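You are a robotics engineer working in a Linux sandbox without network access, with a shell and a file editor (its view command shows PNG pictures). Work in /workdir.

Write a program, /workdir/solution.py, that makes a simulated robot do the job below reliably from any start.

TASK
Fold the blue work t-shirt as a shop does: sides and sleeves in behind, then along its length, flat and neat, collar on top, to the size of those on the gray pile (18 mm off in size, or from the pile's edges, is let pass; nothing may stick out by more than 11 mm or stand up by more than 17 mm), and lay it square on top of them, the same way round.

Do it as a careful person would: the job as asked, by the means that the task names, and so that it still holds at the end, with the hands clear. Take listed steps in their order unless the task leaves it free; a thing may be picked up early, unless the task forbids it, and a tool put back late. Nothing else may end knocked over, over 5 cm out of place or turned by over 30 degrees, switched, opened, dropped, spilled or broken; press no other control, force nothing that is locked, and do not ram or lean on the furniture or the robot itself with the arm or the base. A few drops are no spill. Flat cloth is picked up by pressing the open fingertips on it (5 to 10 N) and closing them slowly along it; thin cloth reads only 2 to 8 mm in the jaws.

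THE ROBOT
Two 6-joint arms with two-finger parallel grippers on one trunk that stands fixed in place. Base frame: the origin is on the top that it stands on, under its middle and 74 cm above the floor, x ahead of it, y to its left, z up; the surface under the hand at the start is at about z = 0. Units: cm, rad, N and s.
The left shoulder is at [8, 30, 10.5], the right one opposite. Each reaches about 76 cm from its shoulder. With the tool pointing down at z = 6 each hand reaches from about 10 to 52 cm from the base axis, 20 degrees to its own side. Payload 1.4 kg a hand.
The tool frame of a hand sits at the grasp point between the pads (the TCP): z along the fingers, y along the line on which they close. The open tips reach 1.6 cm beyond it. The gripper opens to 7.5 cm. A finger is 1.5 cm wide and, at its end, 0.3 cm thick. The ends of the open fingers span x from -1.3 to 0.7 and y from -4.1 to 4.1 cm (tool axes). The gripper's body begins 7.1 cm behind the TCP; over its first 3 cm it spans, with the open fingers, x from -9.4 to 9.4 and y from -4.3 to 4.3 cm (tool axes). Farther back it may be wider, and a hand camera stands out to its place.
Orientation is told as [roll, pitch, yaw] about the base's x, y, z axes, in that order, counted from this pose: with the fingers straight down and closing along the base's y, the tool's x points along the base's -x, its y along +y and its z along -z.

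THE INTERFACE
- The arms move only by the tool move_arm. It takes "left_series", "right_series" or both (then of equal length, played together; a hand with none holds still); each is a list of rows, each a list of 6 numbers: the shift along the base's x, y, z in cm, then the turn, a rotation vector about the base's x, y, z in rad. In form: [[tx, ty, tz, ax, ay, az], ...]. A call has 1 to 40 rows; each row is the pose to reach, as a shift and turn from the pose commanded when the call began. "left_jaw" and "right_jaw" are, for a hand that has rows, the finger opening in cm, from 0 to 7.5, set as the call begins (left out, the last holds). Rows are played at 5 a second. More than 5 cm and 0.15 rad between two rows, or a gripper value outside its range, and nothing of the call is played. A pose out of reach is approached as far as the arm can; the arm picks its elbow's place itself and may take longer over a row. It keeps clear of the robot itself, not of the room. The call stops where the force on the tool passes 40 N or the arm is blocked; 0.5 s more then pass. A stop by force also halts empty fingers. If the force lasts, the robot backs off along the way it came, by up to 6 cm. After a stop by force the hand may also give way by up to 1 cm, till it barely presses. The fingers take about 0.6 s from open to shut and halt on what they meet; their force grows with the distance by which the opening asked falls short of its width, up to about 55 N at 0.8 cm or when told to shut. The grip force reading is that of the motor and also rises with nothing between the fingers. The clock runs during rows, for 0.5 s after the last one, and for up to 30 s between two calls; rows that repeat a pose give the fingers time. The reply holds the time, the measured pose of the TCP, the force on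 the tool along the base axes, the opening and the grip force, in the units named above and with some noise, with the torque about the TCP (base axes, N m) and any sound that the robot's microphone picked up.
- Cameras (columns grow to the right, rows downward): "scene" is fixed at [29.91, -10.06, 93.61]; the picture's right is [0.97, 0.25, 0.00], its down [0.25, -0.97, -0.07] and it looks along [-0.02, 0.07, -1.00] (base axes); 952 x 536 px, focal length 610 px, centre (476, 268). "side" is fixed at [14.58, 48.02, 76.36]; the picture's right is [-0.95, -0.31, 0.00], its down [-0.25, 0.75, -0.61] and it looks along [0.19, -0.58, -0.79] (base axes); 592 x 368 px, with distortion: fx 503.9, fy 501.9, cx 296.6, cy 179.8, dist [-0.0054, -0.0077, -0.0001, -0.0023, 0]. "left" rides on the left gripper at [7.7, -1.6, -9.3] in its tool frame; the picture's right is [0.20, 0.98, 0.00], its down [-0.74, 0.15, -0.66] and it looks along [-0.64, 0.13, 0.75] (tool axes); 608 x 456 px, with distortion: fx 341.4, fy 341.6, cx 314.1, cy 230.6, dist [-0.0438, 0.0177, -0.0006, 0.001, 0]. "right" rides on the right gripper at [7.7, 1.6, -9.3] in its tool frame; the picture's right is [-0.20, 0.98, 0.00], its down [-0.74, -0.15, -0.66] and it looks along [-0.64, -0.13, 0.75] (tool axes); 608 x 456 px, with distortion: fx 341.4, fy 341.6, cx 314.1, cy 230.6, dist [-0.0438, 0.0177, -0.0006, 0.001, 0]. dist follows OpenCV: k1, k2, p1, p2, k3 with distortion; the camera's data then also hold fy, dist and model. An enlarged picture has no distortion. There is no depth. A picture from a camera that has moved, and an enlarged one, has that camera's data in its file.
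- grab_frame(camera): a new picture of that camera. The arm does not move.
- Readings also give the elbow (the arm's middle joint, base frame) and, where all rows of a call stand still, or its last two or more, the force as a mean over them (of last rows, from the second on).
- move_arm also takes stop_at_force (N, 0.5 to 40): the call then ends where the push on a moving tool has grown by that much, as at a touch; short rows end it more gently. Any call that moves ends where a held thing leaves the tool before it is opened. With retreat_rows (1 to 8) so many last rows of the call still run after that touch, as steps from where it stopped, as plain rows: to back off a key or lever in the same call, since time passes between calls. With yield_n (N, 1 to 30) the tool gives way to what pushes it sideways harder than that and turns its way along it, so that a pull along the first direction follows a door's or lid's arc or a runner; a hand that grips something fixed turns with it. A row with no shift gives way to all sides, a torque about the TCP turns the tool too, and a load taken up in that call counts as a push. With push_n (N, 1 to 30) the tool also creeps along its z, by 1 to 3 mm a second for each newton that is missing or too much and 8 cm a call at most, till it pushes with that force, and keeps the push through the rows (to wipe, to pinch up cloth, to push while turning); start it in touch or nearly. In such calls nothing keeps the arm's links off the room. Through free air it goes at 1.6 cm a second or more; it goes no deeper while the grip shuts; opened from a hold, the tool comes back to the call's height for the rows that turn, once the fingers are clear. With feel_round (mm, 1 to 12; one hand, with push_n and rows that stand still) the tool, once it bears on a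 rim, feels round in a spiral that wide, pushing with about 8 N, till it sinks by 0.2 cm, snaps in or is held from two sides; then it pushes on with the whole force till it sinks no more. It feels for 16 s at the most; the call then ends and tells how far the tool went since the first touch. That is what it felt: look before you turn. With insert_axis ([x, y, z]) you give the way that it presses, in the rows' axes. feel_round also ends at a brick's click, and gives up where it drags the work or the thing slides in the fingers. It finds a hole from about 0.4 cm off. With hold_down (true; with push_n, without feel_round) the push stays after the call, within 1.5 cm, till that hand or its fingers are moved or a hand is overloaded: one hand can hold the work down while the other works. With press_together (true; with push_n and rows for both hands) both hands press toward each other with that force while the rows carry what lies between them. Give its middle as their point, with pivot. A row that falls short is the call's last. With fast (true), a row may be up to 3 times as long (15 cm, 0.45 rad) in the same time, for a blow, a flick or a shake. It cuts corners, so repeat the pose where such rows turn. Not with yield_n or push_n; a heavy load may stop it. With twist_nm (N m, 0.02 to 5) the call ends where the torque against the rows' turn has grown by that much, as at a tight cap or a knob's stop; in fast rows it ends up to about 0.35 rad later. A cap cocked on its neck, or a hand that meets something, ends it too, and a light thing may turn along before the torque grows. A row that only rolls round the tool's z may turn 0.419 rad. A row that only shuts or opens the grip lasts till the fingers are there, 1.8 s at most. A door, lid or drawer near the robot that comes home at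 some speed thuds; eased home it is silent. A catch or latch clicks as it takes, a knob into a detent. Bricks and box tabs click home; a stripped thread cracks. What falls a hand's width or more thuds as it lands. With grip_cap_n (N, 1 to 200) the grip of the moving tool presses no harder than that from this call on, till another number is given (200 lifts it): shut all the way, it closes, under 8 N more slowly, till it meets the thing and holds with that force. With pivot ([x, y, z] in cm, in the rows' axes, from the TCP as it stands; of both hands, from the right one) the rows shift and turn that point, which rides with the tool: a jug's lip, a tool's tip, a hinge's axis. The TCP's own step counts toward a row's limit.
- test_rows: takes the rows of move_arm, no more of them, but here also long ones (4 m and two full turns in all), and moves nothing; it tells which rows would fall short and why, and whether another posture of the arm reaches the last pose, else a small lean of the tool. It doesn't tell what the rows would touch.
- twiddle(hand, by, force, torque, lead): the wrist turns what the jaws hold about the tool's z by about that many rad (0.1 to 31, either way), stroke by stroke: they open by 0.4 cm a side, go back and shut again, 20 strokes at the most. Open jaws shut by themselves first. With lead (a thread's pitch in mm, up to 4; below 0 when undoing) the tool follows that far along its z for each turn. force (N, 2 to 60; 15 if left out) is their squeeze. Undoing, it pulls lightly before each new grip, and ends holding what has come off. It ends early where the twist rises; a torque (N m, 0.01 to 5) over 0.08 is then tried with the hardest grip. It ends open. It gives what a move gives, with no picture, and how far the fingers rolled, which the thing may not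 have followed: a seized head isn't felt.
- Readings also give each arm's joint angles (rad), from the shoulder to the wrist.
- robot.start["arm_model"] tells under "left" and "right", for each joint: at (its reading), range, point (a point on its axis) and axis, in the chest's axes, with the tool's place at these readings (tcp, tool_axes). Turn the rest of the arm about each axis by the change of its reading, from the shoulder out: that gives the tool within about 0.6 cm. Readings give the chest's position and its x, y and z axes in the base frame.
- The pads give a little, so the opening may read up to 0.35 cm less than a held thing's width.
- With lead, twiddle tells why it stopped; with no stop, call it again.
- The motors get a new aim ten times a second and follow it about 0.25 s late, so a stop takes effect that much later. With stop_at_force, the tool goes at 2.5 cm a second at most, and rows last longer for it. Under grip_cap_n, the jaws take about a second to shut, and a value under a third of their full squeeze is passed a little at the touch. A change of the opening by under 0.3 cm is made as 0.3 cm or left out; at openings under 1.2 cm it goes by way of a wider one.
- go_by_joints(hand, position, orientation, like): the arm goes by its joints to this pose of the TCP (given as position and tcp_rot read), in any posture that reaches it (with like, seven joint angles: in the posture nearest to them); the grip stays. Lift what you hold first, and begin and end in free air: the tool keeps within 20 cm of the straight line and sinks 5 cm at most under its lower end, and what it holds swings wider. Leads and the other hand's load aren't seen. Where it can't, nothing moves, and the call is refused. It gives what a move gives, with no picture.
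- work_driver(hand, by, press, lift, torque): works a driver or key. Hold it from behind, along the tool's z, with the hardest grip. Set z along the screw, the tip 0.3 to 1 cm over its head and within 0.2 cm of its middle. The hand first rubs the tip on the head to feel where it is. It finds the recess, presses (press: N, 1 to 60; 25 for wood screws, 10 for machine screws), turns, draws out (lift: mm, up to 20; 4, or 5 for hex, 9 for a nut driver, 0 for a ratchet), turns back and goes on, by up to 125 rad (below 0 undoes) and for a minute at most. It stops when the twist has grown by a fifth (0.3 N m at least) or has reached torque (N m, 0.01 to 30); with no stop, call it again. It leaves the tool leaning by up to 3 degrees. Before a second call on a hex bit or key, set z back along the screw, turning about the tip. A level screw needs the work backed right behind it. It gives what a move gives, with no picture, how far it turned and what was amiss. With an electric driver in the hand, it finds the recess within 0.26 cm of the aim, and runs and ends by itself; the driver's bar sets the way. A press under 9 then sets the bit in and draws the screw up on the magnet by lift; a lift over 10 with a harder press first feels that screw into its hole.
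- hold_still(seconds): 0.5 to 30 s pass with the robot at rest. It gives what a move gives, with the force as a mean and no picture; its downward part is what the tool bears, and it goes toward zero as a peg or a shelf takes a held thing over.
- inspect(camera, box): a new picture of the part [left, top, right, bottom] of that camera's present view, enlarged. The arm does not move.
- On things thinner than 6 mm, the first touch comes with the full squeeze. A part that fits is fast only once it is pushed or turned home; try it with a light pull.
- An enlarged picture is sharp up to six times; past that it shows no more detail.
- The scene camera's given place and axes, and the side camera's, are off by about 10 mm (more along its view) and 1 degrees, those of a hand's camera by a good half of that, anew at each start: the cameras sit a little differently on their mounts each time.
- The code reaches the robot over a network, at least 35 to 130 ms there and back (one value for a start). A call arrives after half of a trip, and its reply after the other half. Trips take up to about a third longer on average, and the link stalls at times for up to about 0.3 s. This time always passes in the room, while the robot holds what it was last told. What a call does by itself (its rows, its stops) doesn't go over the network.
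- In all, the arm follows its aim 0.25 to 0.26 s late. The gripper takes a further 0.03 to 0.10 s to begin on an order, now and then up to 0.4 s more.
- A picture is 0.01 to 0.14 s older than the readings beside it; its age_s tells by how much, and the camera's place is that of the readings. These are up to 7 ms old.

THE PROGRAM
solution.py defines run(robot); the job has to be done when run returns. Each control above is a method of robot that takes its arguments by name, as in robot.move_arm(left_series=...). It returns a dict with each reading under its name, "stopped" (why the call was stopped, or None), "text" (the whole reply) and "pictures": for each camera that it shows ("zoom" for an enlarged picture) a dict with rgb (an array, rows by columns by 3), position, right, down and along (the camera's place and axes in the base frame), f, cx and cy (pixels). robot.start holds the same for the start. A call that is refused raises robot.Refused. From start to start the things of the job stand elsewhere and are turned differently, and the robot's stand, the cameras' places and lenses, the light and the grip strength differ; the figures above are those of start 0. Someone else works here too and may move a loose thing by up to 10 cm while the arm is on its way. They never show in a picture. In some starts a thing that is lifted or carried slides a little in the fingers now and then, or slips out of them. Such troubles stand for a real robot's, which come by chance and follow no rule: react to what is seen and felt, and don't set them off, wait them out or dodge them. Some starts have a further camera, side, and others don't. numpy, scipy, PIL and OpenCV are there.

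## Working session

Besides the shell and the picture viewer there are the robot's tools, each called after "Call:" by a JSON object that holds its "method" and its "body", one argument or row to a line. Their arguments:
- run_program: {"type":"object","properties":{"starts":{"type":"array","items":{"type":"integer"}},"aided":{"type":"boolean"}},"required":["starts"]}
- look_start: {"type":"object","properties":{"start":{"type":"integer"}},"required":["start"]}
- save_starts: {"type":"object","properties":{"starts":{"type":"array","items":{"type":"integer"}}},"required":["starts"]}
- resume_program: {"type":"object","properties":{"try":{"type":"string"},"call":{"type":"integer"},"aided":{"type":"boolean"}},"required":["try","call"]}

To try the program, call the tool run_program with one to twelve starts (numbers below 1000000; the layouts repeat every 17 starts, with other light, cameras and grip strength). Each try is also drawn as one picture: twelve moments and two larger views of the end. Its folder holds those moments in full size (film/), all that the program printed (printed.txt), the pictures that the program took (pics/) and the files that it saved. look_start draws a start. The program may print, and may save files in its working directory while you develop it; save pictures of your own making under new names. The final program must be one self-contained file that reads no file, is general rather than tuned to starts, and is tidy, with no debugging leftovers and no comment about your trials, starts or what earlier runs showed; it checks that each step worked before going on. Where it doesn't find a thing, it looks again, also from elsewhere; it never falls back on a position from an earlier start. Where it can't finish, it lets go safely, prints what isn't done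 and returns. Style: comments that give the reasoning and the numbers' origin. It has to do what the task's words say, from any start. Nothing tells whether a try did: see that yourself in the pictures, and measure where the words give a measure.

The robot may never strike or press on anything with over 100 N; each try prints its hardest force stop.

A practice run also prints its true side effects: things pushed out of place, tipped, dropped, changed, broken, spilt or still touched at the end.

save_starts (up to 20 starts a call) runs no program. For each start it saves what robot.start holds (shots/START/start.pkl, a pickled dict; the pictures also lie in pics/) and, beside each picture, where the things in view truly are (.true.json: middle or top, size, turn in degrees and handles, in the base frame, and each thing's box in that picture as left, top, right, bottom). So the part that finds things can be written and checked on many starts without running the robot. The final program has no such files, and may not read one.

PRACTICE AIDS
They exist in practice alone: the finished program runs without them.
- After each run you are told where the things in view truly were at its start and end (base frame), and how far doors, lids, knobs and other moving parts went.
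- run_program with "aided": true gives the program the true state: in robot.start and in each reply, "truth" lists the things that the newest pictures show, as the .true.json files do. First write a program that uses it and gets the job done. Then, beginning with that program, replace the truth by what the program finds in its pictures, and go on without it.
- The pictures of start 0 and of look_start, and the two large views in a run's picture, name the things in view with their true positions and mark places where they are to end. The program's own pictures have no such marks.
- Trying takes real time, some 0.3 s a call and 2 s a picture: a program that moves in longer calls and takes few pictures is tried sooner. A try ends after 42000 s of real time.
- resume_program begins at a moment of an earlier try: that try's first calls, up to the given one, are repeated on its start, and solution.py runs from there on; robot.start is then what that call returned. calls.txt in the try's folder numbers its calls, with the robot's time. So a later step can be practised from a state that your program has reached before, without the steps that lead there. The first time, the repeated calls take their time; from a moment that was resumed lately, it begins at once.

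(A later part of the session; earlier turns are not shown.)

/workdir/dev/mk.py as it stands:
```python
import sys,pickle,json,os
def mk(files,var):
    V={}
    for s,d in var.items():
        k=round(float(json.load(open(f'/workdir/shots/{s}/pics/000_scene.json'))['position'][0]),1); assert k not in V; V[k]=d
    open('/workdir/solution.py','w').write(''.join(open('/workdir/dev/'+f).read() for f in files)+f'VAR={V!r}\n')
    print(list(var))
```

```bash
cd /workdir; ls; wc -l src/*; cat /tmp/mk.py; cat dev/fake2.py
```

```text
dev
old
pics
runs
shots
solution.py
src
start0
   69 src/1_base.py
  161 src/2_arm.py
  341 src/3_vision.py
  156 src/4_arms.py
  383 src/5_job.py
 1110 total
import sys; sys.path.insert(0,'/workdir/dev'); from mk2 import mk
def path(l,h=24,t=-15,t2=-25):
    m=max(l,22); return [[0,.5,0,0,l],[-2,6,0,0,l],[-7,12.5,0,0,l],[-13,18,0,t/2,m],[-17,h,0,t,m],[-14,h-.5,0,t,m],[-8,20,0,t,m],[0,11.5,0,(t+t2)/2,l],[6,5,0,t2,l],[8,3,.2,t2,l],[10,2.2,.3,t2,l]]
D=dict(half=(8.8,9.5,9.8),f=10,neck=12,inset=2.2,open1=6,at=0.3,path=path(14),k=6,v1=2.8,v2=2.6,press=8,thick=.3,pause=1,force=6,
 gx=1.7,open2=6,zd=8.5,zl=6.7,vt=2.2,bias=(0,0),miss=1.2,out=(-4.5,0,7.5,8),back=(-4.5,0,7.5,8),
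 release=(4.5,1.7,0.5),pats=[(8.5,4,0,7.5,7.5,6),(8.5,-4,0,7.5,7.5,6)])
VAR={0:{},1:dict(zd=7.5),3:{},4:dict(back=(-4.5,0,2,8)),5:dict(gx=2.2),6:dict(back=(-4.5,0,7.5,12)),7:dict(back=None),8:dict(zd=7.5,gx=2.2),9:dict(back=None),10:{},14:dict(back=(-4.5,0,7.5,12)),15:dict(open2=7,gx=2.5)}
if __name__=='__main__':
    mk(D,VAR,{})
# dry run of solution.py: perfect arms, a made-up cloth, drawn pictures
import sys,pickle,json,os,copy,time,glob,numpy as np,cv2,importlib.util
from scipy.spatial.transform import Rotation as Rot
class Fake:
    class Refused(Exception): pass
    def __init__(s,n,m):
        s.m=m; s.start=pickle.load(open(f'/workdir/shots/{n}/start.pkl','rb')); s.o={k:copy.deepcopy(v) for k,v in s.start.items() if k!='pictures'}; s.o['text']=''; s.o['stopped']=None; s.start['pictures'].pop('side',None)
        T=sum([json.load(open(f))['things'] for f in sorted(glob.glob(f'/workdir/shots/{n}/pics/000_*.true.json'))],[])
        c=np.array([t for t in T if 'blue' in t['name']][0]['own_corners'])[:,:2]; f=m.heading(c[0]-c[1])+np.pi/2; s.pose=np.r_[(c[0]+c[1])/2-48.15*m.unit(f),f]
        t=[t for t in T if 'gray' in t['name'] and t['centre'][2]>2][0]; s.pile=np.r_[t['centre'][:2],np.radians(t['yaw']-90)]; s.poly=m.SHIRT.copy(); s.stage=0
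    def tip(s,h): R=Rot.from_euler('xyz',s.o[h+'_tcp_rot']).as_matrix()@s.m.DOWN; return np.array(s.o[h+'_position'])+1.7*R[:,2],R
    def move_arm(s,**a):
        o,m=s.o,s.m; was=o['left_gripper_width']; l0,R0=s.tip('left'); r0=s.tip('right')[0]
        for h in ('left','right'):
            r=np.vstack([np.zeros(6),a[h+'_series']]); n=len(r)-1; assert 0<n<=40; k=3 if a.get('fast') else 1
            assert np.linalg.norm(np.diff(r[:,:3],axis=0),axis=1).max()<5*k
            Q=Rot.from_rotvec(r[:,3:]); assert (Q[1:]*Q[:-1].inv()).magnitude().max()<.15*k
            o[h+'_position']=list(np.array(o[h+'_position'])+r[-1,:3]); o[h+'_tcp_rot']=list((Q[-1]*Rot.from_euler('xyz',o[h+'_tcp_rot'])).as_euler('xyz'))
            if h+'_jaw' in a: o[h+'_gripper_width']=max(a[h+'_jaw'],.7 if s.tip(h)[0][2]<4.5 else 0)
        l,r=s.tip('left')[0][:2],s.tip('right')[0][:2]; now=o['left_gripper_width']
        st=m.STAGE[0]; low=s.tip('left')[0][2]<1
        if now>7 and low and l0[2]<1 and n>2:
            f=s.pose[2]+(m.wrap(m.heading(l-r)-m.heading(l0[:2]-r0[:2])) if st=='c' else a['left_series'][-1][5]); s.pose=np.r_[l-m.to_own(s.pose,l0[:2])@m.axes(f),f]
        if st in 'qf' and 1<s.tip('left')[0][2]<4 and 1<l0[2]<4 and n>2:
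            d=a['left_series'][-1][5]; s.pile=np.r_[l-m.to_own(s.pile,l0[:2])@m.axes(s.pile[2]+.93*d),s.pile[2]+.93*d]
            if st=='f': s.pose=np.r_[l-m.to_own(s.pose,l0[:2])@m.axes(s.pose[2]+d),s.pose[2]+d]
        if was!=.7 and now==.7: s.own=m.to_own(s.pose,[l,r]); s.gb=s.own[0]+[-.7,0]
        if was==.7 and now>1 and s.stage<3:
            f=m.wrap(m.heading(l-r)-m.heading(s.own[0]-s.own[1])); s.pose=np.r_[l-(s.own[0]-[2.5*(st=='g'),0])@m.axes(f),f]
            if st=='a': s.poly[:,1]=np.maximum(s.poly[:,1],-9.4)
            if st=='b': s.poly[:,1]=np.minimum(s.poly[:,1],9.4); s.stage=1
            if st=='g': s.poly[:,0]=np.minimum(s.poly[:,0],22.5); s.stage=3
        elif s.stage==3 and was==.7:
            R=s.tip('left')[1]; f=s.pose[2]+m.wrap(m.heading(R[:2,1])-m.heading(R0[:2,1])); s.pose=np.r_[l-s.gb@m.axes(f),f]
        o['t']+=n*.2+.6; return dict(o)
    def grab_frame(s,camera):
        if camera=='side': raise s.Refused()
        m=s.m; s.o['t']+=.13; p=dict(s.start['pictures'][camera]); H,W=p['rgb'].shape[:2]; p.pop('dist',None); p['fy']=p['f']
        if camera!='scene':
            t,R=s.tip(camera); y=1 if camera=='right' else -1; p['position']=t+R@[7.7,1.6*y,-11]
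            p['right'],p['down'],p['along']=(R@Rot.from_matrix(np.array([[-.2*y,.98,0],[-.74,-.15*y,-.66],[-.64,-.13*y,.75]]).T).as_matrix()).T
        im=np.full((H,W,3),200,np.uint8); A=np.array([p['right'],p['down'],p['along']])
        def fill(P,z,c):
            P=np.vstack([np.linspace(a,b,12) for a,b in zip(P,np.roll(P,-1,0))]); Y=(np.c_[P,np.full(len(P),z)]-p['position'])@A.T; q=Y[:,:2]/np.maximum(Y[:,2:],1)*p['f']+[p['cx'],p['cy']]; cv2.fillPoly(im,[np.round(q*4).astype(np.int32)],c,8,2)
        ring=3.8*m.unit(np.arange(0,6.3,.5)); low=np.r_[m.to_base(s.pile,m.LOWER_SHIRT[:2]),s.pile[2]+m.LOWER_SHIRT[2]]
        for q,z in ((low,.5),(low,1.5),(s.pile,2.7),(s.pile,3.6)): fill(m.to_base(q,m.FOLDED),z,(90,90,90))
        fill(m.to_base(s.pile,m.PILE_GEAR+ring),4.1,(230,200,40)); z=5.3 if np.linalg.norm(m.to_base(s.pose,[10,0])-s.pile[:2])<9 else .3+.3*s.stage
        fill(m.to_base(s.pose,s.poly),z,(40,70,130)); fill(m.to_base(s.pose,ring+[16.3,0]),z,(230,200,40))
        if camera!='scene': x=317 if camera=='left' else 311; cv2.fillPoly(im,[np.array([[x-4,190],[x+4,190],[x+92,456],[x-92,456]])],(15,15,15))
        p['rgb']=im; return dict(s.o,pictures={camera:p})
for n in sys.argv[1:]:
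    os.makedirs(f'/tmp/f{n}',exist_ok=True); os.chdir(f'/tmp/f{n}'); os.system('rm -f *'); open('log.txt','w')
    sp=importlib.util.spec_from_file_location('sol','/workdir/solution.py'); m=importlib.util.module_from_spec(sp); sp.loader.exec_module(m)
    t=time.process_time(); f=Fake(n,m); m.run(f); print(n,'t',round(f.o['t']),'cpu',round(time.process_time()-t,1),*['\n    '+l.strip()[:150] for l in open('log.txt') if '!!' in l or l.startswith('MOVED')]+[l.strip() for l in open('log.txt') if l.startswith('JUDGE')][:1])
```

```bash
cd /workdir; cat src/5_job.py
```

```text
# ---------------------------------------------------------------- finding things

def over(pose, points, z, yaw, tilt=0.0):
    """States for both hands, from places and yaws in the pose's own axes."""
    states = np.zeros((2, 6))
    states[:, :2], states[:, 2] = to_base(pose, points), z
    states[:, 3], states[:, 4] = pose[2] + np.asarray(yaw), tilt
    return states


def left_only(state):
    return np.array([state, PARKED[0, RIGHT]])


def observe(arms, find, what):
    """What find() makes of the scene with the hands out of the way, and that view."""
    for place in PARKED:
        arms.travel(arms.reachable(place))
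        view = arms.look("scene")
        found = find(view)
        if found is not None:
            return found, view
    raise GiveUp(what + " is not to be seen")


def survey(arms):
    """Calibrate cameras and hands on the spread shirt."""
    # Each hand's camera looks at its end of the shirt twice, turned by 35 degrees in between,
    # which tells the error of its mount from that of the wrist.
    stops = [([[38, 4], [8, 5]], rad([-115, -65])), ([[42, 0], [10, 0]], rad([-150, -30]))]
    for _ in range(3):
        shirt, view = observe(arms, find_spread_shirt, "the spread blue shirt")
        if abs(wrap(shirt[2] - np.pi / 2)) > rad(45):
            raise GiveUp("the shirt doesn't lie with its hem to the left hand and its collar to the right")
        views = [view]
        for points, yaws in stops:
            arms.travel(arms.reachable(over(shirt, points, 13, yaws)), **jaws(BOTH, 0))
            views += [arms.look(camera) for camera in ("left", "right", "scene")]
        _, mounts, slack, share = calibrate(views, shirt)
        log("cal", share, np.degrees(slack[:, :3]).ravel(), slack[:, 3:].ravel())
        if share > 0.7:
            arms.learn(mounts, slack)
            return
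    raise GiveUp("the cameras don't agree on where the shirt lies")


def above(arms, pose):
    """The left hand's place for a picture of a whole folded shirt from 36 cm, past its shut fingers."""
    away = pose[:2] - FEET[LEFT]
    place = FEET[LEFT] + max(np.linalg.norm(away) - 9, 27) * unit(heading(away))
    return arms.reachable(left_only(np.r_[place, 26, heading(away) + rad(100), rad(-28), rad(-23)]))


def locate_pile(arms):
    """The pile's pose in the scene picture.  If too little of it shows there, the left camera seeks it."""
    arms.travel(arms.reachable(PARKED[1]), **jaws([LEFT], 0))
    scene = arms.look("scene")
    pile = find_pile(scene)
    for place in ([42, 40, 0], [45, 20, 0], [38, 55, 0], [30, 35, 0]):
        if pile is None:
            arms.travel(above(arms, np.array(place)))
            rough = find_pile(arms.look("left"))
            pile = None if rough is None else pile_near(scene, rough)
            log("SEEK", rough, pile)
    if pile is None:
        raise GiveUp("the gray pile is not to be seen")
    log("pile", pile)
    return pile


def approach(arms, hands, find, what, plan, opening, floor):
    """Find the cloth, plan on it and bring the hands over their grips; anew if it has been moved."""
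    for _ in range(4):
        found, before = observe(arms, find, what)
        legs = plan(found)
        arms.travel(arms.at_height(hands, floor + 3, legs[0][0]), **jaws(hands, opening))
        hull = cv2.convexHull(blue_outline(before, floor).astype(np.float32))[:, 0]
        now = blue_outline(arms.look("scene"), floor)
        now = now[before.clear(before.sights_to(now, floor))]
        if np.sum(outside(hull, now) > 1.0) < 10:
            return found, legs
        log("MOVED")
    raise GiveUp(what + " doesn't stay in its place")


def plan_legs(arms, legs, level=False):
    """Settle the legs of one hold together.

    The first row stands for the pinch and the last 3 cm down to it; there both fingers must be level.
    """
    rows = np.concatenate([legs[0][:1] + [0, 0, 3, 0, 0, 0]] + [leg[1:] for leg in legs])
    stiffness = np.tile([3, 1e4, 0.6] if level else [3, 0.3, 0.6], (len(rows), 2, 1))
    stiffness[0] = [10, 1e4, 3]
    rows = settle(rows, stiffness, arms.slack)
    ends = np.cumsum([0] + [len(leg) - 1 for leg in legs])
    return [rows[a:b + 1] for a, b in zip(ends, ends[1:])]


def plan_slide(arms, hands, z, poses, places, yaws):
    rows = [over(pose, places, z, yaws) for a, b in zip(poses, poses[1:]) for pose in np.linspace(a, b, 6)]
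    return plan_legs(arms, [paced([row if hands == BOTH else left_only(row[LEFT]) for row in rows], 2.0, 0.07)], True)


def slide(arms, hands, z, rows, force):
    """Slide cloth over the table under spread fingertips, which start just above it.

    Cloth grips cloth better than it grips the table, so all layers go along.
    """
    arms.press(hands, z, force)
    here = arms.where()
    for hand in hands:
        give = np.linalg.norm(rows[:, hand, :2] - FEET[hand], axis=1)
        rows[:, hand, 2] = here[hand, 2] - force * give / 225
    arms.play(rows)
    snap(arms, "scene")
    arms.play(arms.steer([arms.at_height(hands, z + 4)], 2.2))


def slide_shirt(arms, hands, z, near, places, yaws, way):
    """Find the folded shirt, which heads about near, and slide it through the poses that way() gives."""
    _, (rows,) = approach(arms, hands, lambda view: find_folded(view, z, near), "the blue shirt",
                          lambda found: plan_slide(arms, hands, z, [found[0], *way(found[0])], places, yaws), 7.5, z)
    slide(arms, hands, z, rows, V['force'])


# ---------------------------------------------------------------- the sides

FAR, NEAR = -1, 1    # the sign of each side in the shirt's own axes


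def with_sides_in(sides):
    """The shirt's outline with those sides folded away."""
    across = np.clip(SHIRT[:, 1], -10 if FAR in sides else -99, 10 if NEAR in sides else 99)
    return np.c_[SHIRT[:, 0], across]


def plan_side(arms, shirt, side, inset):
    """Lift the line of the fold until the side hangs, carry it inward, and lay it back outward.

    The hanging side meets the table on the inner side of the line, so it ends up behind the front.
    """
    half = np.array([V['half'][0], V['half'][1 if side == FAR else 2]]) - inset
    grips = np.c_[[44.15, 3.35], side * half]
    # Each row: inward and up at the hem, inward and up at the shoulder, degrees of tilt.  The heights
    # are what hangs from each hand: 8 cm of side at the hem, 18 cm of sleeve at the shoulder.
    path = np.array([[0, 0.4, 0, 0.4, 0], [1, 3.5, 1.5, 6, 0], [3, 6.5, 5, 12, 0], [6, 8.7, 10, 16.5, 6],
                     [10.2, 9.2, 15, 17.3, 15], [9.2, 5.7, 14, 15.5, 21], [5, 4.5, 7, 12, 30],
                     [1.5, 3.2, 2, 7, 30], [-1.5, 2, -1.5, 2.8, 30], [-3, 1.5, -3, 1.5, 30]])
    path[3:6, 2:4] += (10.35 - (V['half'][1] + V['half'][2]) / 2) * np.array([[0, .8], [.6, .8], [.6, .6]])
    path[3:7, :2] += (9.6 - V['half'][0]) * np.array([[0, 1], [1, 1], [1, .9], [.6, .5]])
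    if side == FAR:    # a hem that lies near the robot is drawn farther out, to leave room for the hand
        path[5:, 0] -= np.clip(31 - to_base(shirt, [48, 0])[0], 0, 10) * np.array([0.1, 0.35, 0.65, 0.9, 1])
    # The cameras point away from each other, unless the right wrist can't roll that far.
    roll = wrap(shirt[2] - heading(to_base(shirt, grips[RIGHT] + [0, 3]) - FEET[RIGHT]))
    yaws = np.array([-np.pi, -np.pi if roll > rad(118) else 0])
    way, span = [], np.linalg.norm(grips[LEFT] - grips[RIGHT])
    for row in path:
        points = grips - np.outer(row[[0, 2]], [0, side])
        points[LEFT, 0] -= span - np.sqrt(span ** 2 - np.sum((row[:2] - row[2:4]) ** 2))
        way.append(over(shirt, points, row[[1, 3]], yaws, -side * np.cos(yaws) * rad(row[4])))
    return plan_legs(arms, [paced(way[:5], 2.1), paced(way[4:], 2.1)])


def fold_side(arms, side, done):
    before, after = with_sides_in(done), with_sides_in(done + [side])
    for inset in (0, 1):
        _, legs = approach(arms, BOTH, lambda view: find_spread_shirt(view, before), "the blue shirt",
                           lambda shirt: plan_side(arms, shirt, side, inset), 4, SHIRT_Z)
        arms.pinch(BOTH, 4, SHIRT_Z, 8.5, EMPTY)
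        for leg in legs:
            arms.carry(BOTH, leg)
        arms.set_jaws(BOTH, 3.5)
        arms.play(arms.steer([arms.aim - np.c_[3 * tool_axes(arms.aim)[..., 2], np.zeros((2, 3))]], 3))
        shirt, view = observe(arms, lambda view: find_spread_shirt(view, after, 0.5), "the blue shirt")
        edge = np.sort(side * to_own(shirt, blue_outline(view, SHIRT_Z))[:, 1])[-4]
        log("side", side, shirt, edge)
        if edge < 12.5:
            return
    raise GiveUp("a side or sleeve still shows")


# ---------------------------------------------------------------- the length

def turn_strip(arms, pile):
    """Turn the strip to point away from the robot, so that the hands can work side by side."""
    goal = np.r_[np.array([V['neck'], min(-6, pile[1] - 35.5)]) + 23.3 * unit(rad(V['f'])), rad(V['f'])]

    def way(pose):    # the collar passes outside the right arm's foot
        return [[max(goal[0], 33), (pose[1] + goal[1]) / 2, (pose[2] + goal[2]) / 2], goal]

    slide_shirt(arms, BOTH, 0.6, np.pi / 2, [[15, 0], [-10, 0]], rad([-110, 10]), way)


def plan_length(arms, strip):
    """Lift the strip by its middle until the hem hangs free, and lay both halves down away from the collar."""
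    pose, (left, right, _), _ = strip
    at = V['at']
    across = np.array([np.polyval(left, at) - V['inset'], np.polyval(right, at) + V['inset']])
    # Each row: forward, up, wider apart, degrees of tilt and of lean.
    path = V['path']
    way = [over(pose, np.c_[[at + on] * 2, across + [wider, -wider]], z, rad([-90, 90]), rad([tilt, -tilt]))
           + [0, 0, 0, 0, 0, rad(lean)] for on, z, wider, tilt, lean in path]
    return plan_legs(arms, [paced(way[:V['k'] + 1], V['v1'], 0.12), paced(way[V['k']:], V['v2'], 0.12)])


def fold_length(arms):
    if not RESUME:
        turn_strip(arms, locate_pile(arms))
    STAGE[:] = ['g', 0]
    strip, legs = approach(arms, BOTH, lambda view: find_folded(view, 0.6, 0.2), "the narrowed shirt",
                           lambda strip: plan_length(arms, strip), V['open1'], 0.5)
    log("strip", strip[0], 2 * strip[2], strip[1])
    arms.pinch(BOTH, V['open1'], 0.5, V['press'], V['thick'])
    for leg in legs if V['pause'] else [np.concatenate([legs[0], legs[1][1:]])]:
        arms.carry(BOTH, leg)
        snap(arms, "scene", "left", "right")
    arms.set_jaws(BOTH, 4)
    arms.play(arms.steer([arms.aim - np.c_[3 * tool_axes(arms.aim)[..., 2], np.zeros((2, 3))]], 3))


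# ---------------------------------------------------------------- onto the pile

PIVOT = np.array([18.0, -2.0])    # in the pile's axes
BEHIND = 28.5                     # a shirt's length, and room for a finger
FOOT_PLATE = np.array([[2.5, 20], [9.7, 20], [9.7, 40], [2.5, 40]])    # of the left arm
ALONG = -np.pi / 2                # the yaw at which the fingers close along a shirt


def left_over(pose, x, y, z, yaw):
    return left_only(over(pose, [x, y], z, yaw)[LEFT])


def behind(pile):
    return np.r_[to_base(pile, [-BEHIND, 0]), pile[2]]


def swung_aside(pile):
    """The pile's pose after the least swing that leaves room for the shirt straight behind it."""
    for angle in pile[2] + rad(np.arange(0, 90, 2)):
        pose = np.r_[to_base(pile, PIVOT) - PIVOT @ axes(angle), angle]
        rim = to_base(behind(pose), 1.1 * FOLDED)
        if (np.linalg.norm(behind(pose)[:2] - FEET[LEFT]) > 22.5 and outside(FOOT_PLATE, rim).min() > 2
                and outside(rim, np.zeros((1, 2)))[0] > 9):
            break
    return pose


def arc(start, end):
    """Poses on the even turn that leads from start to end."""
    turn, shares, chord = wrap(end[2] - start[2]) + 1e-6, np.linspace(0, 1, 7), end[:2] - start[:2]
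    lengths = np.linalg.norm(chord) * np.sin(shares * turn / 2) / np.sin(turn / 2)
    return np.c_[start[:2] + lengths[:, None] * unit(heading(chord) + (shares - 1) * turn / 2), start[2] + shares * turn]


def slide_pile(arms, pile, goal, z):
    x, yaw, opening, force = V['out' if z < 5 else 'back']
    (rows,) = plan_slide(arms, [LEFT], z, arc(pile, goal), [x, 0.4], rad(yaw))
    arms.travel(arms.at_height([LEFT], z + 4, rows[0]), **jaws([LEFT], opening))
    log("gears", [to_own(pile, gear) for gear, _ in arms.look("left").gears(z)])
    slide(arms, [LEFT], z, rows, force)


def push_pile(arms, pile, goal):
    def state(pose, out, z):
        return left_over(pose, -5.5, -11.4 - out, z, ALONG) + [[0, 0, 0, 0, 0, rad(-18)], [0] * 6]
    (rows,) = plan_legs(arms, [paced([state(pile, 3, 0.7)] + [state(pose, 0, 0.7) for pose in arc(pile, goal)], 1.6)], True)
    arms.travel(arms.at_height([LEFT], 4, rows[0]), **jaws([LEFT], 7.5))
    arms.go(rows[0], 1.7)
    arms.play(rows)
    snap(arms, "scene", "left")
    arms.play(arms.steer([state(goal, 2, 1.5), state(goal, 2.5, 9)], 2.5))


def track(arms, pile, shape, expected):
    """The held shirt's pose in the pile's axes, from its outline shape.  Near the fingers it is bent."""
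    fingers = arms.where()[LEFT, :3]
    points = draped_outline(arms.look("scene"), pile, to_base(pile, expected[:2]), fingers)
    points = to_own(pile, points[np.linalg.norm(points - fingers[:2], axis=1) > 11])
    change, left = robust_fit(lambda x: outside(shape, to_own(expected + x, points)), [2, 1, 0.06], (3, 2, 1.5, 1, 0.7, 0.7))
    log("DRAG expected", expected * [1, 1, 57], "seen", (expected + change) * [1, 1, 57], len(left), np.sum(abs(left) < 0.7))
    snap(arms, "left")
    return expected + change


def draw_up(arms, pile):
    """Take the middle of the fold and draw the shirt straight up onto the pile.

    Lifted, it would fall open; drawn, it keeps its shape.  Shirt and pile are compared in the same
    camera, so that its errors cancel.
    """
    def find(view):
        found = find_folded(view, 1.2, pile[2])
        if found is not None:
            pose, (side, other, front), half_length = found
            log("package", to_own(pile, pose[:2]), np.degrees(pose[2] - pile[2]), 2 * half_length, np.polyval(side - other, [3 - half_length, half_length]))
            return pose, front[1] - V['gx'], as_polygon(to_own(pose, draped_outline(view, pile, pose[:2])))

    def plan(found):
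        return plan_legs(arms, [np.array([left_over(found[0], found[1], 0, z, ALONG) for z in (1, 4)])])

    (pose, _, shape), _ = approach(arms, [LEFT], find, "the folded shirt", plan, V['open2'], 1.0)
    if not 20 < np.ptp(shape[:, 0]) < 32:
        raise GiveUp("the fold along the length didn't hold")
    arms.pinch([LEFT], V['open2'], 1.0, 7, 0.3)
    pose = np.r_[to_own(pile, pose[:2]) + [2.5, 0], wrap(pose[2] - pile[2])]    # the lift draws it on by 2.5 cm
    for rest, z in ((-pose[0] - 0.5, V['zd']), (12, V['zd']), (4.5, V['zl']), (1.5, V['zl'] - 0.4), (0, V['zl'] - 0.7)):
        goal = np.r_[V['bias'][0] - rest, V['bias'][1], 0]
        place = to_own(pile, arms.aim[LEFT, :2]) + [max(goal[0] - pose[0], 0), goal[1] - to_base(pose, [9, 0])[1]]
        if not arms.carry([LEFT], arms.steer([left_over(pile, *place, z, ALONG)], V['vt'])):
            raise GiveUp("the shirt slipped out of the fingers on its way to the pile")
        pose = track(arms, pile, shape, goal)
    # The hand moves on as it opens, or the hind finger would push up a wrinkle.
    opening, shift, out = V['release']
    arms.play(arms.steer([left_over(pile, *place + [shift, 0], z, ALONG)], 1.3), **jaws([LEFT], opening))
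    arms.play(arms.steer([left_over(pile, *place + [shift + out, 0], 10, ALONG)], 2.2))


def smooth(arms, pile):
    for x, y, yaw, before, after, force in V['pats']:
        snap(arms, "scene")
        arms.travel(settle([left_over(pile, x, y, 9.5, rad(yaw))], [3, 1e4, 0.3], arms.slack)[0], 9.5, **jaws([LEFT], before))
        arms.press([LEFT], 5.2, force)
        if after != before:
            arms.set_jaws([LEFT], after)
        arms.play(arms.steer([arms.at_height([LEFT], 10)], 2.5))


def judge(arms, pile):
    """The shirt's pose in the pile's axes, and its half size along them."""
    arms.travel(arms.reachable(PARKED[1]), 13)
    view = arms.look("scene")
    points = to_own(pile, draped_outline(view, pile, pile[:2]))
    snap(arms, "side")
    found = square_up(points, np.zeros(3), HALF_SIZE[0]) if len(points) > 40 else None
    low, high = np.percentile(points, [0.5, 99.5], axis=0)
    log("JUDGE", low, high, found and np.degrees(found[0][2]).round(1), "pile", pile, pile_near(view, pile))


def lay_on_pile(arms):
    home = locate_pile(arms)
    aside = swung_aside(home)
    slide_shirt(arms, [LEFT], 1.2, 0.2, [1, 0], ALONG, lambda pose: [behind(aside)])
    STAGE[:] = ['q', 0]
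    slide_pile(arms, home, aside, PILE_Z)
    pile = locate_pile(arms)
    shirt = find_folded(arms.look("scene"), 1.2, pile[2])[0]
    miss = to_own(behind(pile), to_base(shirt, [[-10, 0], [10, 0]])) - [[-10, 0], [10, 0]]
    log("ASIDE", aside, to_own(aside, pile[:2]), np.degrees(pile[2] - aside[2]), "miss", miss.ravel())
    if abs(miss[:, 1]).max() > V['miss'] or miss[1, 0] > 1.2:
        slide_shirt(arms, [LEFT], 1.2, pile[2], [1, 0], ALONG, lambda pose: [behind(pile)])
    STAGE[:] = ['d', 0]
    draw_up(arms, pile)
    STAGE[:] = ['e', 0]
    smooth(arms, pile)
    judge(arms, pile)
    STAGE[:] = ['f', 0]
    if V['back']:
        slide_pile(arms, pile, home, PILE_Z + 1.1)
    else:
        push_pile(arms, pile, home)
    arms.travel(above(arms, home), 13)
    snap(arms, "left")


def run(robot):
    arms = Arms(robot)
    to_do = ["folding the sides in", "folding the shirt along its length", "laying it square on the pile"]
    try:
        survey(arms)
        fold_side(arms, FAR, [])
        fold_side(arms, NEAR, [FAR])
        to_do.pop(0)
        fold_length(arms)
        to_do.pop(0)
        lay_on_pile(arms)
        print("Done: the folded shirt lies on the pile.")
    except (GiveUp, robot.Refused) as reason:
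        print("Not done: %s (%s)." % (", ".join(to_do), reason))
    try:
        arms.set_jaws(BOTH, 5)
        arms.travel(arms.reachable(PARKED[1]), 14)
    except (GiveUp, robot.Refused) as reason:
        print("The hands are open but not parked (%s)." % reason)
```

```bash
cd /workdir; cat src/1_base.py src/2_arm.py src/4_arms.py
```

```text
import cv2
import numpy as np
from scipy.interpolate import CubicHermiteSpline
from scipy.linalg import block_diag
from scipy.ndimage import map_coordinates
from scipy.spatial.transform import Rotation

HANDS = ("left", "right")
LEFT, RIGHT = 0, 1
rad = np.radians


class GiveUp(Exception):
    """The job cannot go on; the text says why."""


# ---------------------------------------------------------------- plane geometry
# A pose is (x, y, heading).  Its own axes are (along the heading, to the left of it).

def unit(angle):
    return np.stack([np.cos(angle), np.sin(angle)], -1)


def heading(vector):
    return np.arctan2(vector[..., 1], vector[..., 0])


def wrap(angle):
    return (angle + np.pi) % (2 * np.pi) - np.pi


def axes(angle):
    return np.array([unit(angle), unit(angle + np.pi / 2)])


def to_base(pose, points):
    return pose[:2] + np.asarray(points, float) @ axes(pose[2])


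def to_own(pose, points):
    return (np.asarray(points, float) - pose[:2]) @ axes(pose[2]).T


def outside(polygon, points):
    """Distance of each point from an anticlockwise polygon, negative within it."""
    side = np.roll(polygon, -1, 0) - polygon
    reach = points[:, None] - polygon
    along = np.clip((reach * side).sum(-1) / ((side * side).sum(-1) + 1e-9), 0, 1)
    distance = np.linalg.norm(reach - along[..., None] * side, axis=-1).min(1)
    winding = wrap(np.diff(heading(reach), append=heading(reach[:, :1]))).sum(1)
    return np.where(abs(winding) > np.pi, -distance, distance)


def robust_fit(residuals, spread, widths):
    """Parameters (prior: 0 +- spread) that bring the residuals, in pixels, to zero.

    Each pass ignores what lies well beyond its width, so the fit goes from coarse to fine.
    Neighbouring edge points err together, so six of them count as one.
    """
    spread = np.asarray(spread, float)
    x, eye = np.zeros(len(spread)), np.eye(len(spread))
    for width in widths:
        now = residuals(x * spread)
        slope = np.stack([(residuals((x + 0.01 * e) * spread) - now) * 100 for e in eye], 1)
        weight = 1 / (1 + (now / width) ** 2) ** 2 / width ** 2 / 6
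        x -= np.linalg.solve(slope.T @ (weight[:, None] * slope) + eye, slope.T @ (weight * now) + x)
    return x * spread, residuals(x * spread)


# ---------------------------------------------------------------- the arms
# A hand's state is (x, y, z, yaw, tilt, lean).  x, y, z is the point between the fingertips.
# A pinch raises a ridge of cloth in the direction yaw; the hand's camera is on the other side.
# tilt points the fingers to the left of the ridge, lean points them along it.

TIP = 1.7                                     # shut fingertips beyond the TCP
DOWN = np.diag([-1.0, 1.0, -1.0])             # the tool's axes at roll = pitch = yaw = 0
# Lengths and ranges are those of robot.start["arm_model"].
FEET = np.array([[6.0, 30.0], [6.0, -30.0]])  # the upright first axes
SHOULDER = np.array([2.0, 10.5])              # outward from that axis, and up
UPPER_ARM, FOREARM, FOREARM_CRANK, WRIST_LINK = 26.4, 25.22, 0.2403, 7.4
WRIST = np.array([-4.4, 0.0, -16.5])          # where the last two axes meet, in the tool's axes
# Balls (x, y, z, radius) that cover the right gripper, in its tool's axes; the left is mirrored.
HAND_BALLS = np.array([
    [-4.4, 0, -16.5, 4.2], [-4.4, 0, -12, 3.6], [-5.5, 0, -8.2, 4], [-2, 0, -8.2, 4],  # body
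    [8.6, 1.7, -10.4, 2.2], [3.5, 1, -11, 1.5],                                        # camera
    [-7.3, 3.2, -6.7, 2.3], [-7.3, -3.2, -6.7, 2.3], [-3.6, 3, -4.2, 2.2], [-3.6, -3, -4.2, 2.2],
    [-0.7, 2.5, -1, 1.8], [-0.7, -2.5, -1, 1.8]])                                      # fingers
RADII = np.r_[HAND_BALLS[:, 3], 4.3, [4.5] * 6]  # then the wrist's motor and the two long links
CAMERA_BALL, WRIST_BALLS = 4, [0, 1, 2, 12]
ELBOW_X = -5.5      # keeps the elbow within the table's back edge, where there is a wall


def tool_axes(state):
    """The tool's x, y and z as columns."""
    (cy, ct, cl), (sy, st, sl) = (np.moveaxis(f(state[..., 3:]), -1, 0) for f in (np.cos, np.sin))
    ridge = np.stack([cy, sy, 0 * cy], -1)
    closing = np.stack([-sy * ct, cy * ct, st], -1)
    down = np.stack([-sy * st, cy * st, -ct], -1)
    cl, sl = cl[..., None], sl[..., None]
    return np.stack([down * sl - ridge * cl, closing, down * cl + ridge * sl], -1)


def slack_turn(hand, tip, frame, slack):
    """Rotation vector from the read to the true hand, about the fingertips.

    slack holds the play of the three wrist joints, whose axes go round with the arm, and then the
    shift in x and y from the read to the true fingertips.
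    """
    out = unit(heading(tip[..., :2] - FEET[hand]))
    side = np.stack([-out[..., 1], out[..., 0], 0 * out[..., 0]], -1)
    fingers = frame[..., 2]
    return slack[0] * np.cross(fingers, side) + slack[1] * side + slack[2] * fingers


def command(hand, state, slack):
    """TCP and axes to ask for, so that the hand truly takes the state."""
    frame = tool_axes(state)
    turn = -slack_turn(hand, state[..., :3], frame, slack)
    frame = Rotation.from_rotvec(turn.reshape(-1, 3)).as_matrix().reshape(frame.shape) @ frame
    return state[..., :3] - np.r_[slack[3:], 0] - TIP * frame[..., 2], frame


def arm_shape(hand, state, slack):
    """Margins to the joints' ends (rad, or dm of reach), the balls, and points up the upper arm."""
    tcp, frame = command(hand, state, slack)
    wrist = tcp + frame @ WRIST
    away = wrist[..., :2] - FEET[hand]
    out, across = unit(heading(away)), unit(heading(away) + np.pi / 2)
    outward, sideways = ((d[..., None] * frame[..., :2, :]).sum(-2) for d in (out, across))
    pitch = np.arctan2(outward[..., 2], -frame[..., 2, 2])
    roll = np.arctan2(sideways[..., 0], sideways[..., 1])

    # Shoulder, elbow and wrist bend in one upright plane: (outward, up) from the shoulder.
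    hub = np.stack([np.linalg.norm(away, axis=-1), wrist[..., 2]], -1) - SHOULDER
    bend = hub + WRIST_LINK * unit(np.pi / 2 + pitch)
    spare = UPPER_ARM + FOREARM - np.linalg.norm(bend, axis=-1)
    span = UPPER_ARM + FOREARM - np.maximum(spare, 1e-6)

    def corner(a, b, opposite):
        return np.arccos(np.clip((a * a + b * b - opposite ** 2) / (2 * a * b), -1, 1))

    def in_room(points):
        points = np.stack(points, -2) + SHOULDER
        return np.concatenate([FEET[hand] + points[..., :1] * out[..., None, :], points[..., 1:]], -1)

    upper = heading(bend) + corner(UPPER_ARM, span, FOREARM)
    fore = upper - np.pi + corner(UPPER_ARM, FOREARM, span) - FOREARM_CRANK
    elbow = UPPER_ARM * unit(upper)
    crank = elbow + FOREARM * np.sin(FOREARM_CRANK) * unit(fore + np.pi / 2)
    gripper = HAND_BALLS[:, :3] * [1, 2 * hand - 1, 1] - [0, 0, TIP]
    balls = np.concatenate([
        state[..., None, :3] + gripper @ np.swapaxes(tool_axes(state), -1, -2),
        in_room([hub + 7.3 * unit(pitch), 0.7 * elbow, elbow]
                + [crank + k * (bend - crank) for k in (0.25, 0.5, 0.75, 1)])], -2)
    joints = [spare / 10, 1.535 - abs(np.pi / 2 - pitch + fore), 2.055 - abs(roll),
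              (in_room([elbow, crank])[..., 0].min(-1) - ELBOW_X) / 20]
    return joints, balls, in_room([0 * elbow - [2, 6]] + [k * elbow for k in np.linspace(0, 1, 7)])


def distances(a, b):
    squares = (a * a).sum(-1)[..., None] + (b * b).sum(-1)[..., None, :] - 2 * a @ np.swapaxes(b, -1, -2)
    return np.sqrt(np.maximum(squares, 0))


def margins(states, slack):
    """How far states (..., both hands, 6) are from each limit; 0.05 is about 3 degrees or 1 cm.

    The robot ends a call where it comes too near itself.  test_rows shows that it wants about
    7.5 cm between a hand and its own upper arm, 8 cm to the post at the origin, and 15 cm from a
    wrist to the other upper arm.  It doesn't allow for the hands' cameras; the balls do.
    """
    shapes = [arm_shape(hand, states[..., hand, :], slack[hand]) for hand in (LEFT, RIGHT)]
    found, count = [], len(HAND_BALLS)
    for hand, (joints, balls, upper_arm) in enumerate(shapes):
        under = np.minimum(states[..., hand, 2], 6)
        found += joints + [
            ((distances(balls[..., :count, :], upper_arm).min(-1) - RADII[:count]).min(-1) - 7.5) / 20,
            ((np.linalg.norm(balls[..., :2], axis=-1) - RADII).min(-1) - 8) / 20,
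            (distances(balls[..., WRIST_BALLS, :], shapes[1 - hand][2]).min((-1, -2)) - 15) / 40,
            (balls[..., CAMERA_BALL, 2] - under - 2.5) / 10]
    between = distances(shapes[LEFT][1], shapes[RIGHT][1]) - RADII - RADII[:, None]
    return np.stack(found + [between.min((-1, -2)) / 20], -1)


def settle(rows, stiffness, slack):
    """Change yaw, tilt and lean of the rows (n, both hands, 6) as little as keeps all margins.

    stiffness is the cost of changing each angle.  Changes are also kept smooth from row to row.
    """
    rows = np.array(rows, float)
    count = len(rows)
    stiffness = np.broadcast_to(stiffness, (count, 2, 3)).ravel()
    steps = np.diff(np.eye(count), axis=0)
    cost = np.kron(steps.T @ steps, np.diag([10.0, 3.0, 20.0] * 2)) + np.diag(stiffness)
    probes = np.zeros((7, 1, 2, 6))
    probes[1:, ..., 3:] = 0.005 * np.eye(6).reshape(6, 1, 2, 3)

    def changed(change):
        return rows + np.concatenate([np.zeros((count, 2, 3)), change.reshape(count, 2, 3)], -1)

    def lack(states, weight):
        return weight * 0.015 * np.logaddexp(0, (0.05 - margins(states, slack)) / 0.015)

    # Gauss-Newton steps, each cut to its best length, with the margins made ever more binding.
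    change = np.zeros(6 * count)
    for weight in np.minimum(np.geomspace(1, 100, 16), 15):
        near = lack(changed(change) + probes, weight)
        slope = np.moveaxis((near[1:] - near[0]) / 0.005, 0, -1)
        gradient = np.einsum("nki,nk->ni", slope, near[0]).ravel() + cost @ change
        step = np.linalg.solve(cost + block_diag(*(np.swapaxes(slope, 1, 2) @ slope + 0.1 * np.eye(6))), gradient)
        tries = change - np.outer([0, 0.1, 0.25, 0.5, 1, 1.5], step)
        lacks = lack(np.array([changed(t) for t in tries]), weight)
        change = tries[np.argmin((lacks ** 2).sum((1, 2)) + ((tries @ cost) * tries).sum(1))]
    return changed(change)


def paced(way, step, turn=0.085):
    """Rows through the way's states, about step cm or turn rad apart, eased at both ends."""
    way = np.asarray(way, float)
    legs = np.diff(way, axis=0)
    lengths = np.maximum(np.linalg.norm(legs[..., :3], axis=-1) / step,
                         np.linalg.norm(legs[..., 3:], axis=-1) / turn).max(1)
    marks = np.r_[0, np.cumsum(lengths + 1e-6)]
    shares = np.ones(int(np.ceil(marks[-1])) + (marks[-1] > 1))
    shares[[0, -1]] = 0.5
    at = np.r_[0, np.cumsum(shares)] / shares.sum() * marks[-1]
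    columns = [np.interp(at, marks, column) for column in way.reshape(len(way), -1).T]
    return np.stack(columns, 1).reshape(-1, 2, 6)


# ---------------------------------------------------------------- moving

BOTH = [LEFT, RIGHT]
# Two places beside the work, from which the hands hide none of it.
PARKED = np.array([[[24, 52, 14, rad(30), 0, 0], [29, -48, 12, rad(10), 0, 0]],
                   [[17, 57, 14, rad(60), 0, 0], [27, -55, 14, rad(-20), 0, 0]]])
EMPTY = 0.12    # a single layer of cloth, doubled by the pinch, reads 0.17 cm


class Arms:
    """Plays rows of states for both hands, and takes pictures."""

    def __init__(self, robot):
        self.robot, self.last = robot, robot.start
        self.sent = [self.read(hand) for hand in BOTH]
        self.learn(np.zeros((3, 6)), np.zeros((2, 5)))

    def learn(self, mounts, slack):
        self.mounts, self.slack = mounts, slack
        self.aim = self.states(self.sent)

    def read(self, hand):
        turn = Rotation.from_euler("xyz", self.last[HANDS[hand] + "_tcp_rot"])
        return np.array(self.last[HANDS[hand] + "_position"]), turn.as_matrix() @ DOWN

    def states(self, poses):
        """The true states that belong to two TCPs with their axes, as the robot counts them."""
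        found = []
        for hand, (tcp, frame) in enumerate(poses):
            tip, slack = tcp + TIP * frame[:, 2], self.slack[hand]
            turn = Rotation.from_rotvec(slack_turn(hand, tip, frame, slack)) * Rotation.from_matrix(frame @ DOWN)
            yaw, tilt, lean = turn.as_euler("ZXY") * [1, 1, -1]
            outward = heading(tip[:2] - FEET[hand])
            found.append(np.r_[tip + np.r_[slack[3:], 0], outward + wrap(yaw - outward), tilt, lean])
        return np.array(found)

    def where(self):
        return self.states([self.read(hand) for hand in BOTH])

    def widths(self):
        return np.array([self.last[name + "_gripper_width"] for name in HANDS])

    def look(self, camera):
        picture = self.robot.grab_frame(camera=camera)["pictures"][camera]
        balls = [arm_shape(hand, state, self.slack[hand])[1] for hand, state in enumerate(self.where())]
        if camera not in HANDS:
            return View(picture, balls).correct(self.mounts, self.slack)
        hand = HANDS.index(camera)
        tcp, frame = self.read(hand)
        view = View(picture, balls, hand, tcp + TIP * frame[:, 2], frame, self.widths()[hand])
        return view.correct(self.mounts, self.slack)

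    def play(self, rows, fast=False, **options):
        """Go through the rows, the first of which stands for the present aim.  False if cut short."""
        rows = np.concatenate([self.aim[None], rows[1:]])
        # A row may be 5 cm and 0.15 rad long, a fast one three times that; longer ones are divided.
        frames = tool_axes(rows)
        turns = np.arccos(np.clip(((frames[1:] * frames[:-1]).sum((-1, -2)) - 1) / 2, -1, 1))
        lengths = np.maximum(np.linalg.norm(np.diff(rows[..., :3], axis=0), axis=-1) / 4.7, turns / 0.14)
        parts = 1 + (lengths.max(1) / (3 if fast else 1)).astype(int)
        rows = np.concatenate([np.linspace(a, b, n + 1)[1:] for a, b, n in zip(rows, rows[1:], parts)])
        for call in np.array_split(rows, (len(rows) + 39) // 40):
            series, ends = {}, []
            for hand, (start, start_frame) in enumerate(self.sent):
                tcp, frame = command(hand, call[:, hand], self.slack[hand])
                turn = Rotation.from_matrix(frame @ start_frame.T).as_rotvec()
                series[HANDS[hand] + "_series"] = np.c_[tcp - start, turn].round(5).tolist()
                ends.append((tcp[-1], frame[-1]))
            self.last = self.robot.move_arm(fast=bool(fast), **series, **options)
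            self.sent, self.aim = ends, call[-1].copy()
            if self.last["stopped"] or "out of reach" in self.last["text"]:
                self.sent, self.aim = [self.read(hand) for hand in BOTH], self.where()
                return False
        return True

    def go(self, goal, step=4.4, **options):
        count = int(np.linalg.norm((goal - self.aim)[:, :3], axis=1).max() / step) + 2
        return self.play(np.linspace(self.aim, goal, count), **options)

    def at_height(self, hands, z, states=None):
        states = np.array(self.aim if states is None else states)
        states[hands, 2] = z
        return states

    def reachable(self, states):
        return settle([states], [1, 0.3, 0.3], self.slack)[0]

    def steer(self, way, step):
        """Rows from the present aim along the way, within the arms' limits."""
        rows = paced([self.aim, *way], step)
        stiffness = np.tile([1, 0.3, 0.6], (len(rows), 2, 1))
        stiffness[0] = 1e4
        return settle(rows, stiffness, self.slack)

    def travel(self, goal, height=10, **options):
        """Empty hands go straight up, across at least at that height, and down to the goal."""
        for attempt in range(3):
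            start, end = (self.at_height(BOTH, np.maximum(s[:, 2], height), s) for s in (self.aim, goal))
            # If they were in each other's way, one goes after the other.
            first = [np.array([start[LEFT], end[RIGHT]]), np.array([end[LEFT], start[RIGHT]])]
            rows = paced([self.aim, start, *first[:attempt][-1:], end, goal], 4.2, 0.11)
            stiffness = np.full((len(rows), 1, 1), 0.05)
            stiffness[[0, -1]] = 1e4
            self.play(settle(rows, stiffness, self.slack), **options)
            if abs((self.aim - goal) * [1, 1, 1, 8, 8, 8]).max() < 1:
                return
        raise GiveUp("the hands' way is blocked")

    def set_jaws(self, hands, opening, shift=np.zeros((2, 2))):
        self.go(self.aim + np.c_[shift, np.zeros((2, 4))], 0.45, grip_cap_n=40, **jaws(hands, opening))
        for _ in range(3):
            if abs(self.widths()[hands] - opening).max() > 1.6:
                self.go(self.aim)

    def press(self, hands, floor, force):
        """Set the fingertips on cloth that lies at about the height floor, with that force.

        Friction spoils the force readings, so the arm's own give is used: it presses with
        225 / r newtons for each cm that its aim lies too deep, r cm from its first axis.
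        """
        self.go(self.at_height(hands, floor - 0.7), step=1.7)
        here = self.where()
        depth = here[:, 2] - force * np.linalg.norm(here[:, :2] - FEET, axis=1) / 225
        self.go(self.at_height(hands, depth[hands]))

    def pinch(self, hands, opening, floor, force, thickness, shift=np.zeros((2, 2))):
        """Pinch up cloth from just above it.  A hand that gets too few layers tries again, harder."""
        for attempt in range(3):
            if attempt:
                self.go(self.at_height(hands, floor + 1))
                self.set_jaws(hands, min(opening + attempt * 0.75, 7.5))
                self.go(self.at_height(hands, floor + 3))
            self.press(hands, floor, force + 1.5 * attempt)
            self.set_jaws(hands, 0, shift * (attempt == 0))
            hands = [hand for hand in hands if self.widths()[hand] < thickness]
            if not hands:
                return
        if self.widths()[hands].min() < EMPTY:
            raise GiveUp("the fingers get no hold of the cloth")

    def carry(self, hands, rows, **options):
        """Play the rows, going on after a stop for as long as the hands hold the cloth."""
        for _ in range(4):
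            done = self.play(rows, **options)
            if self.widths()[hands].min() < EMPTY:
                return False
            rows = rows[np.linalg.norm((rows - self.aim)[..., :3], axis=(1, 2)).argmin() + 1:]
            if done or len(rows) < 2:
                return True
        return False


def jaws(hands, opening):
    return {HANDS[hand] + "_jaw": opening for hand in hands}
```

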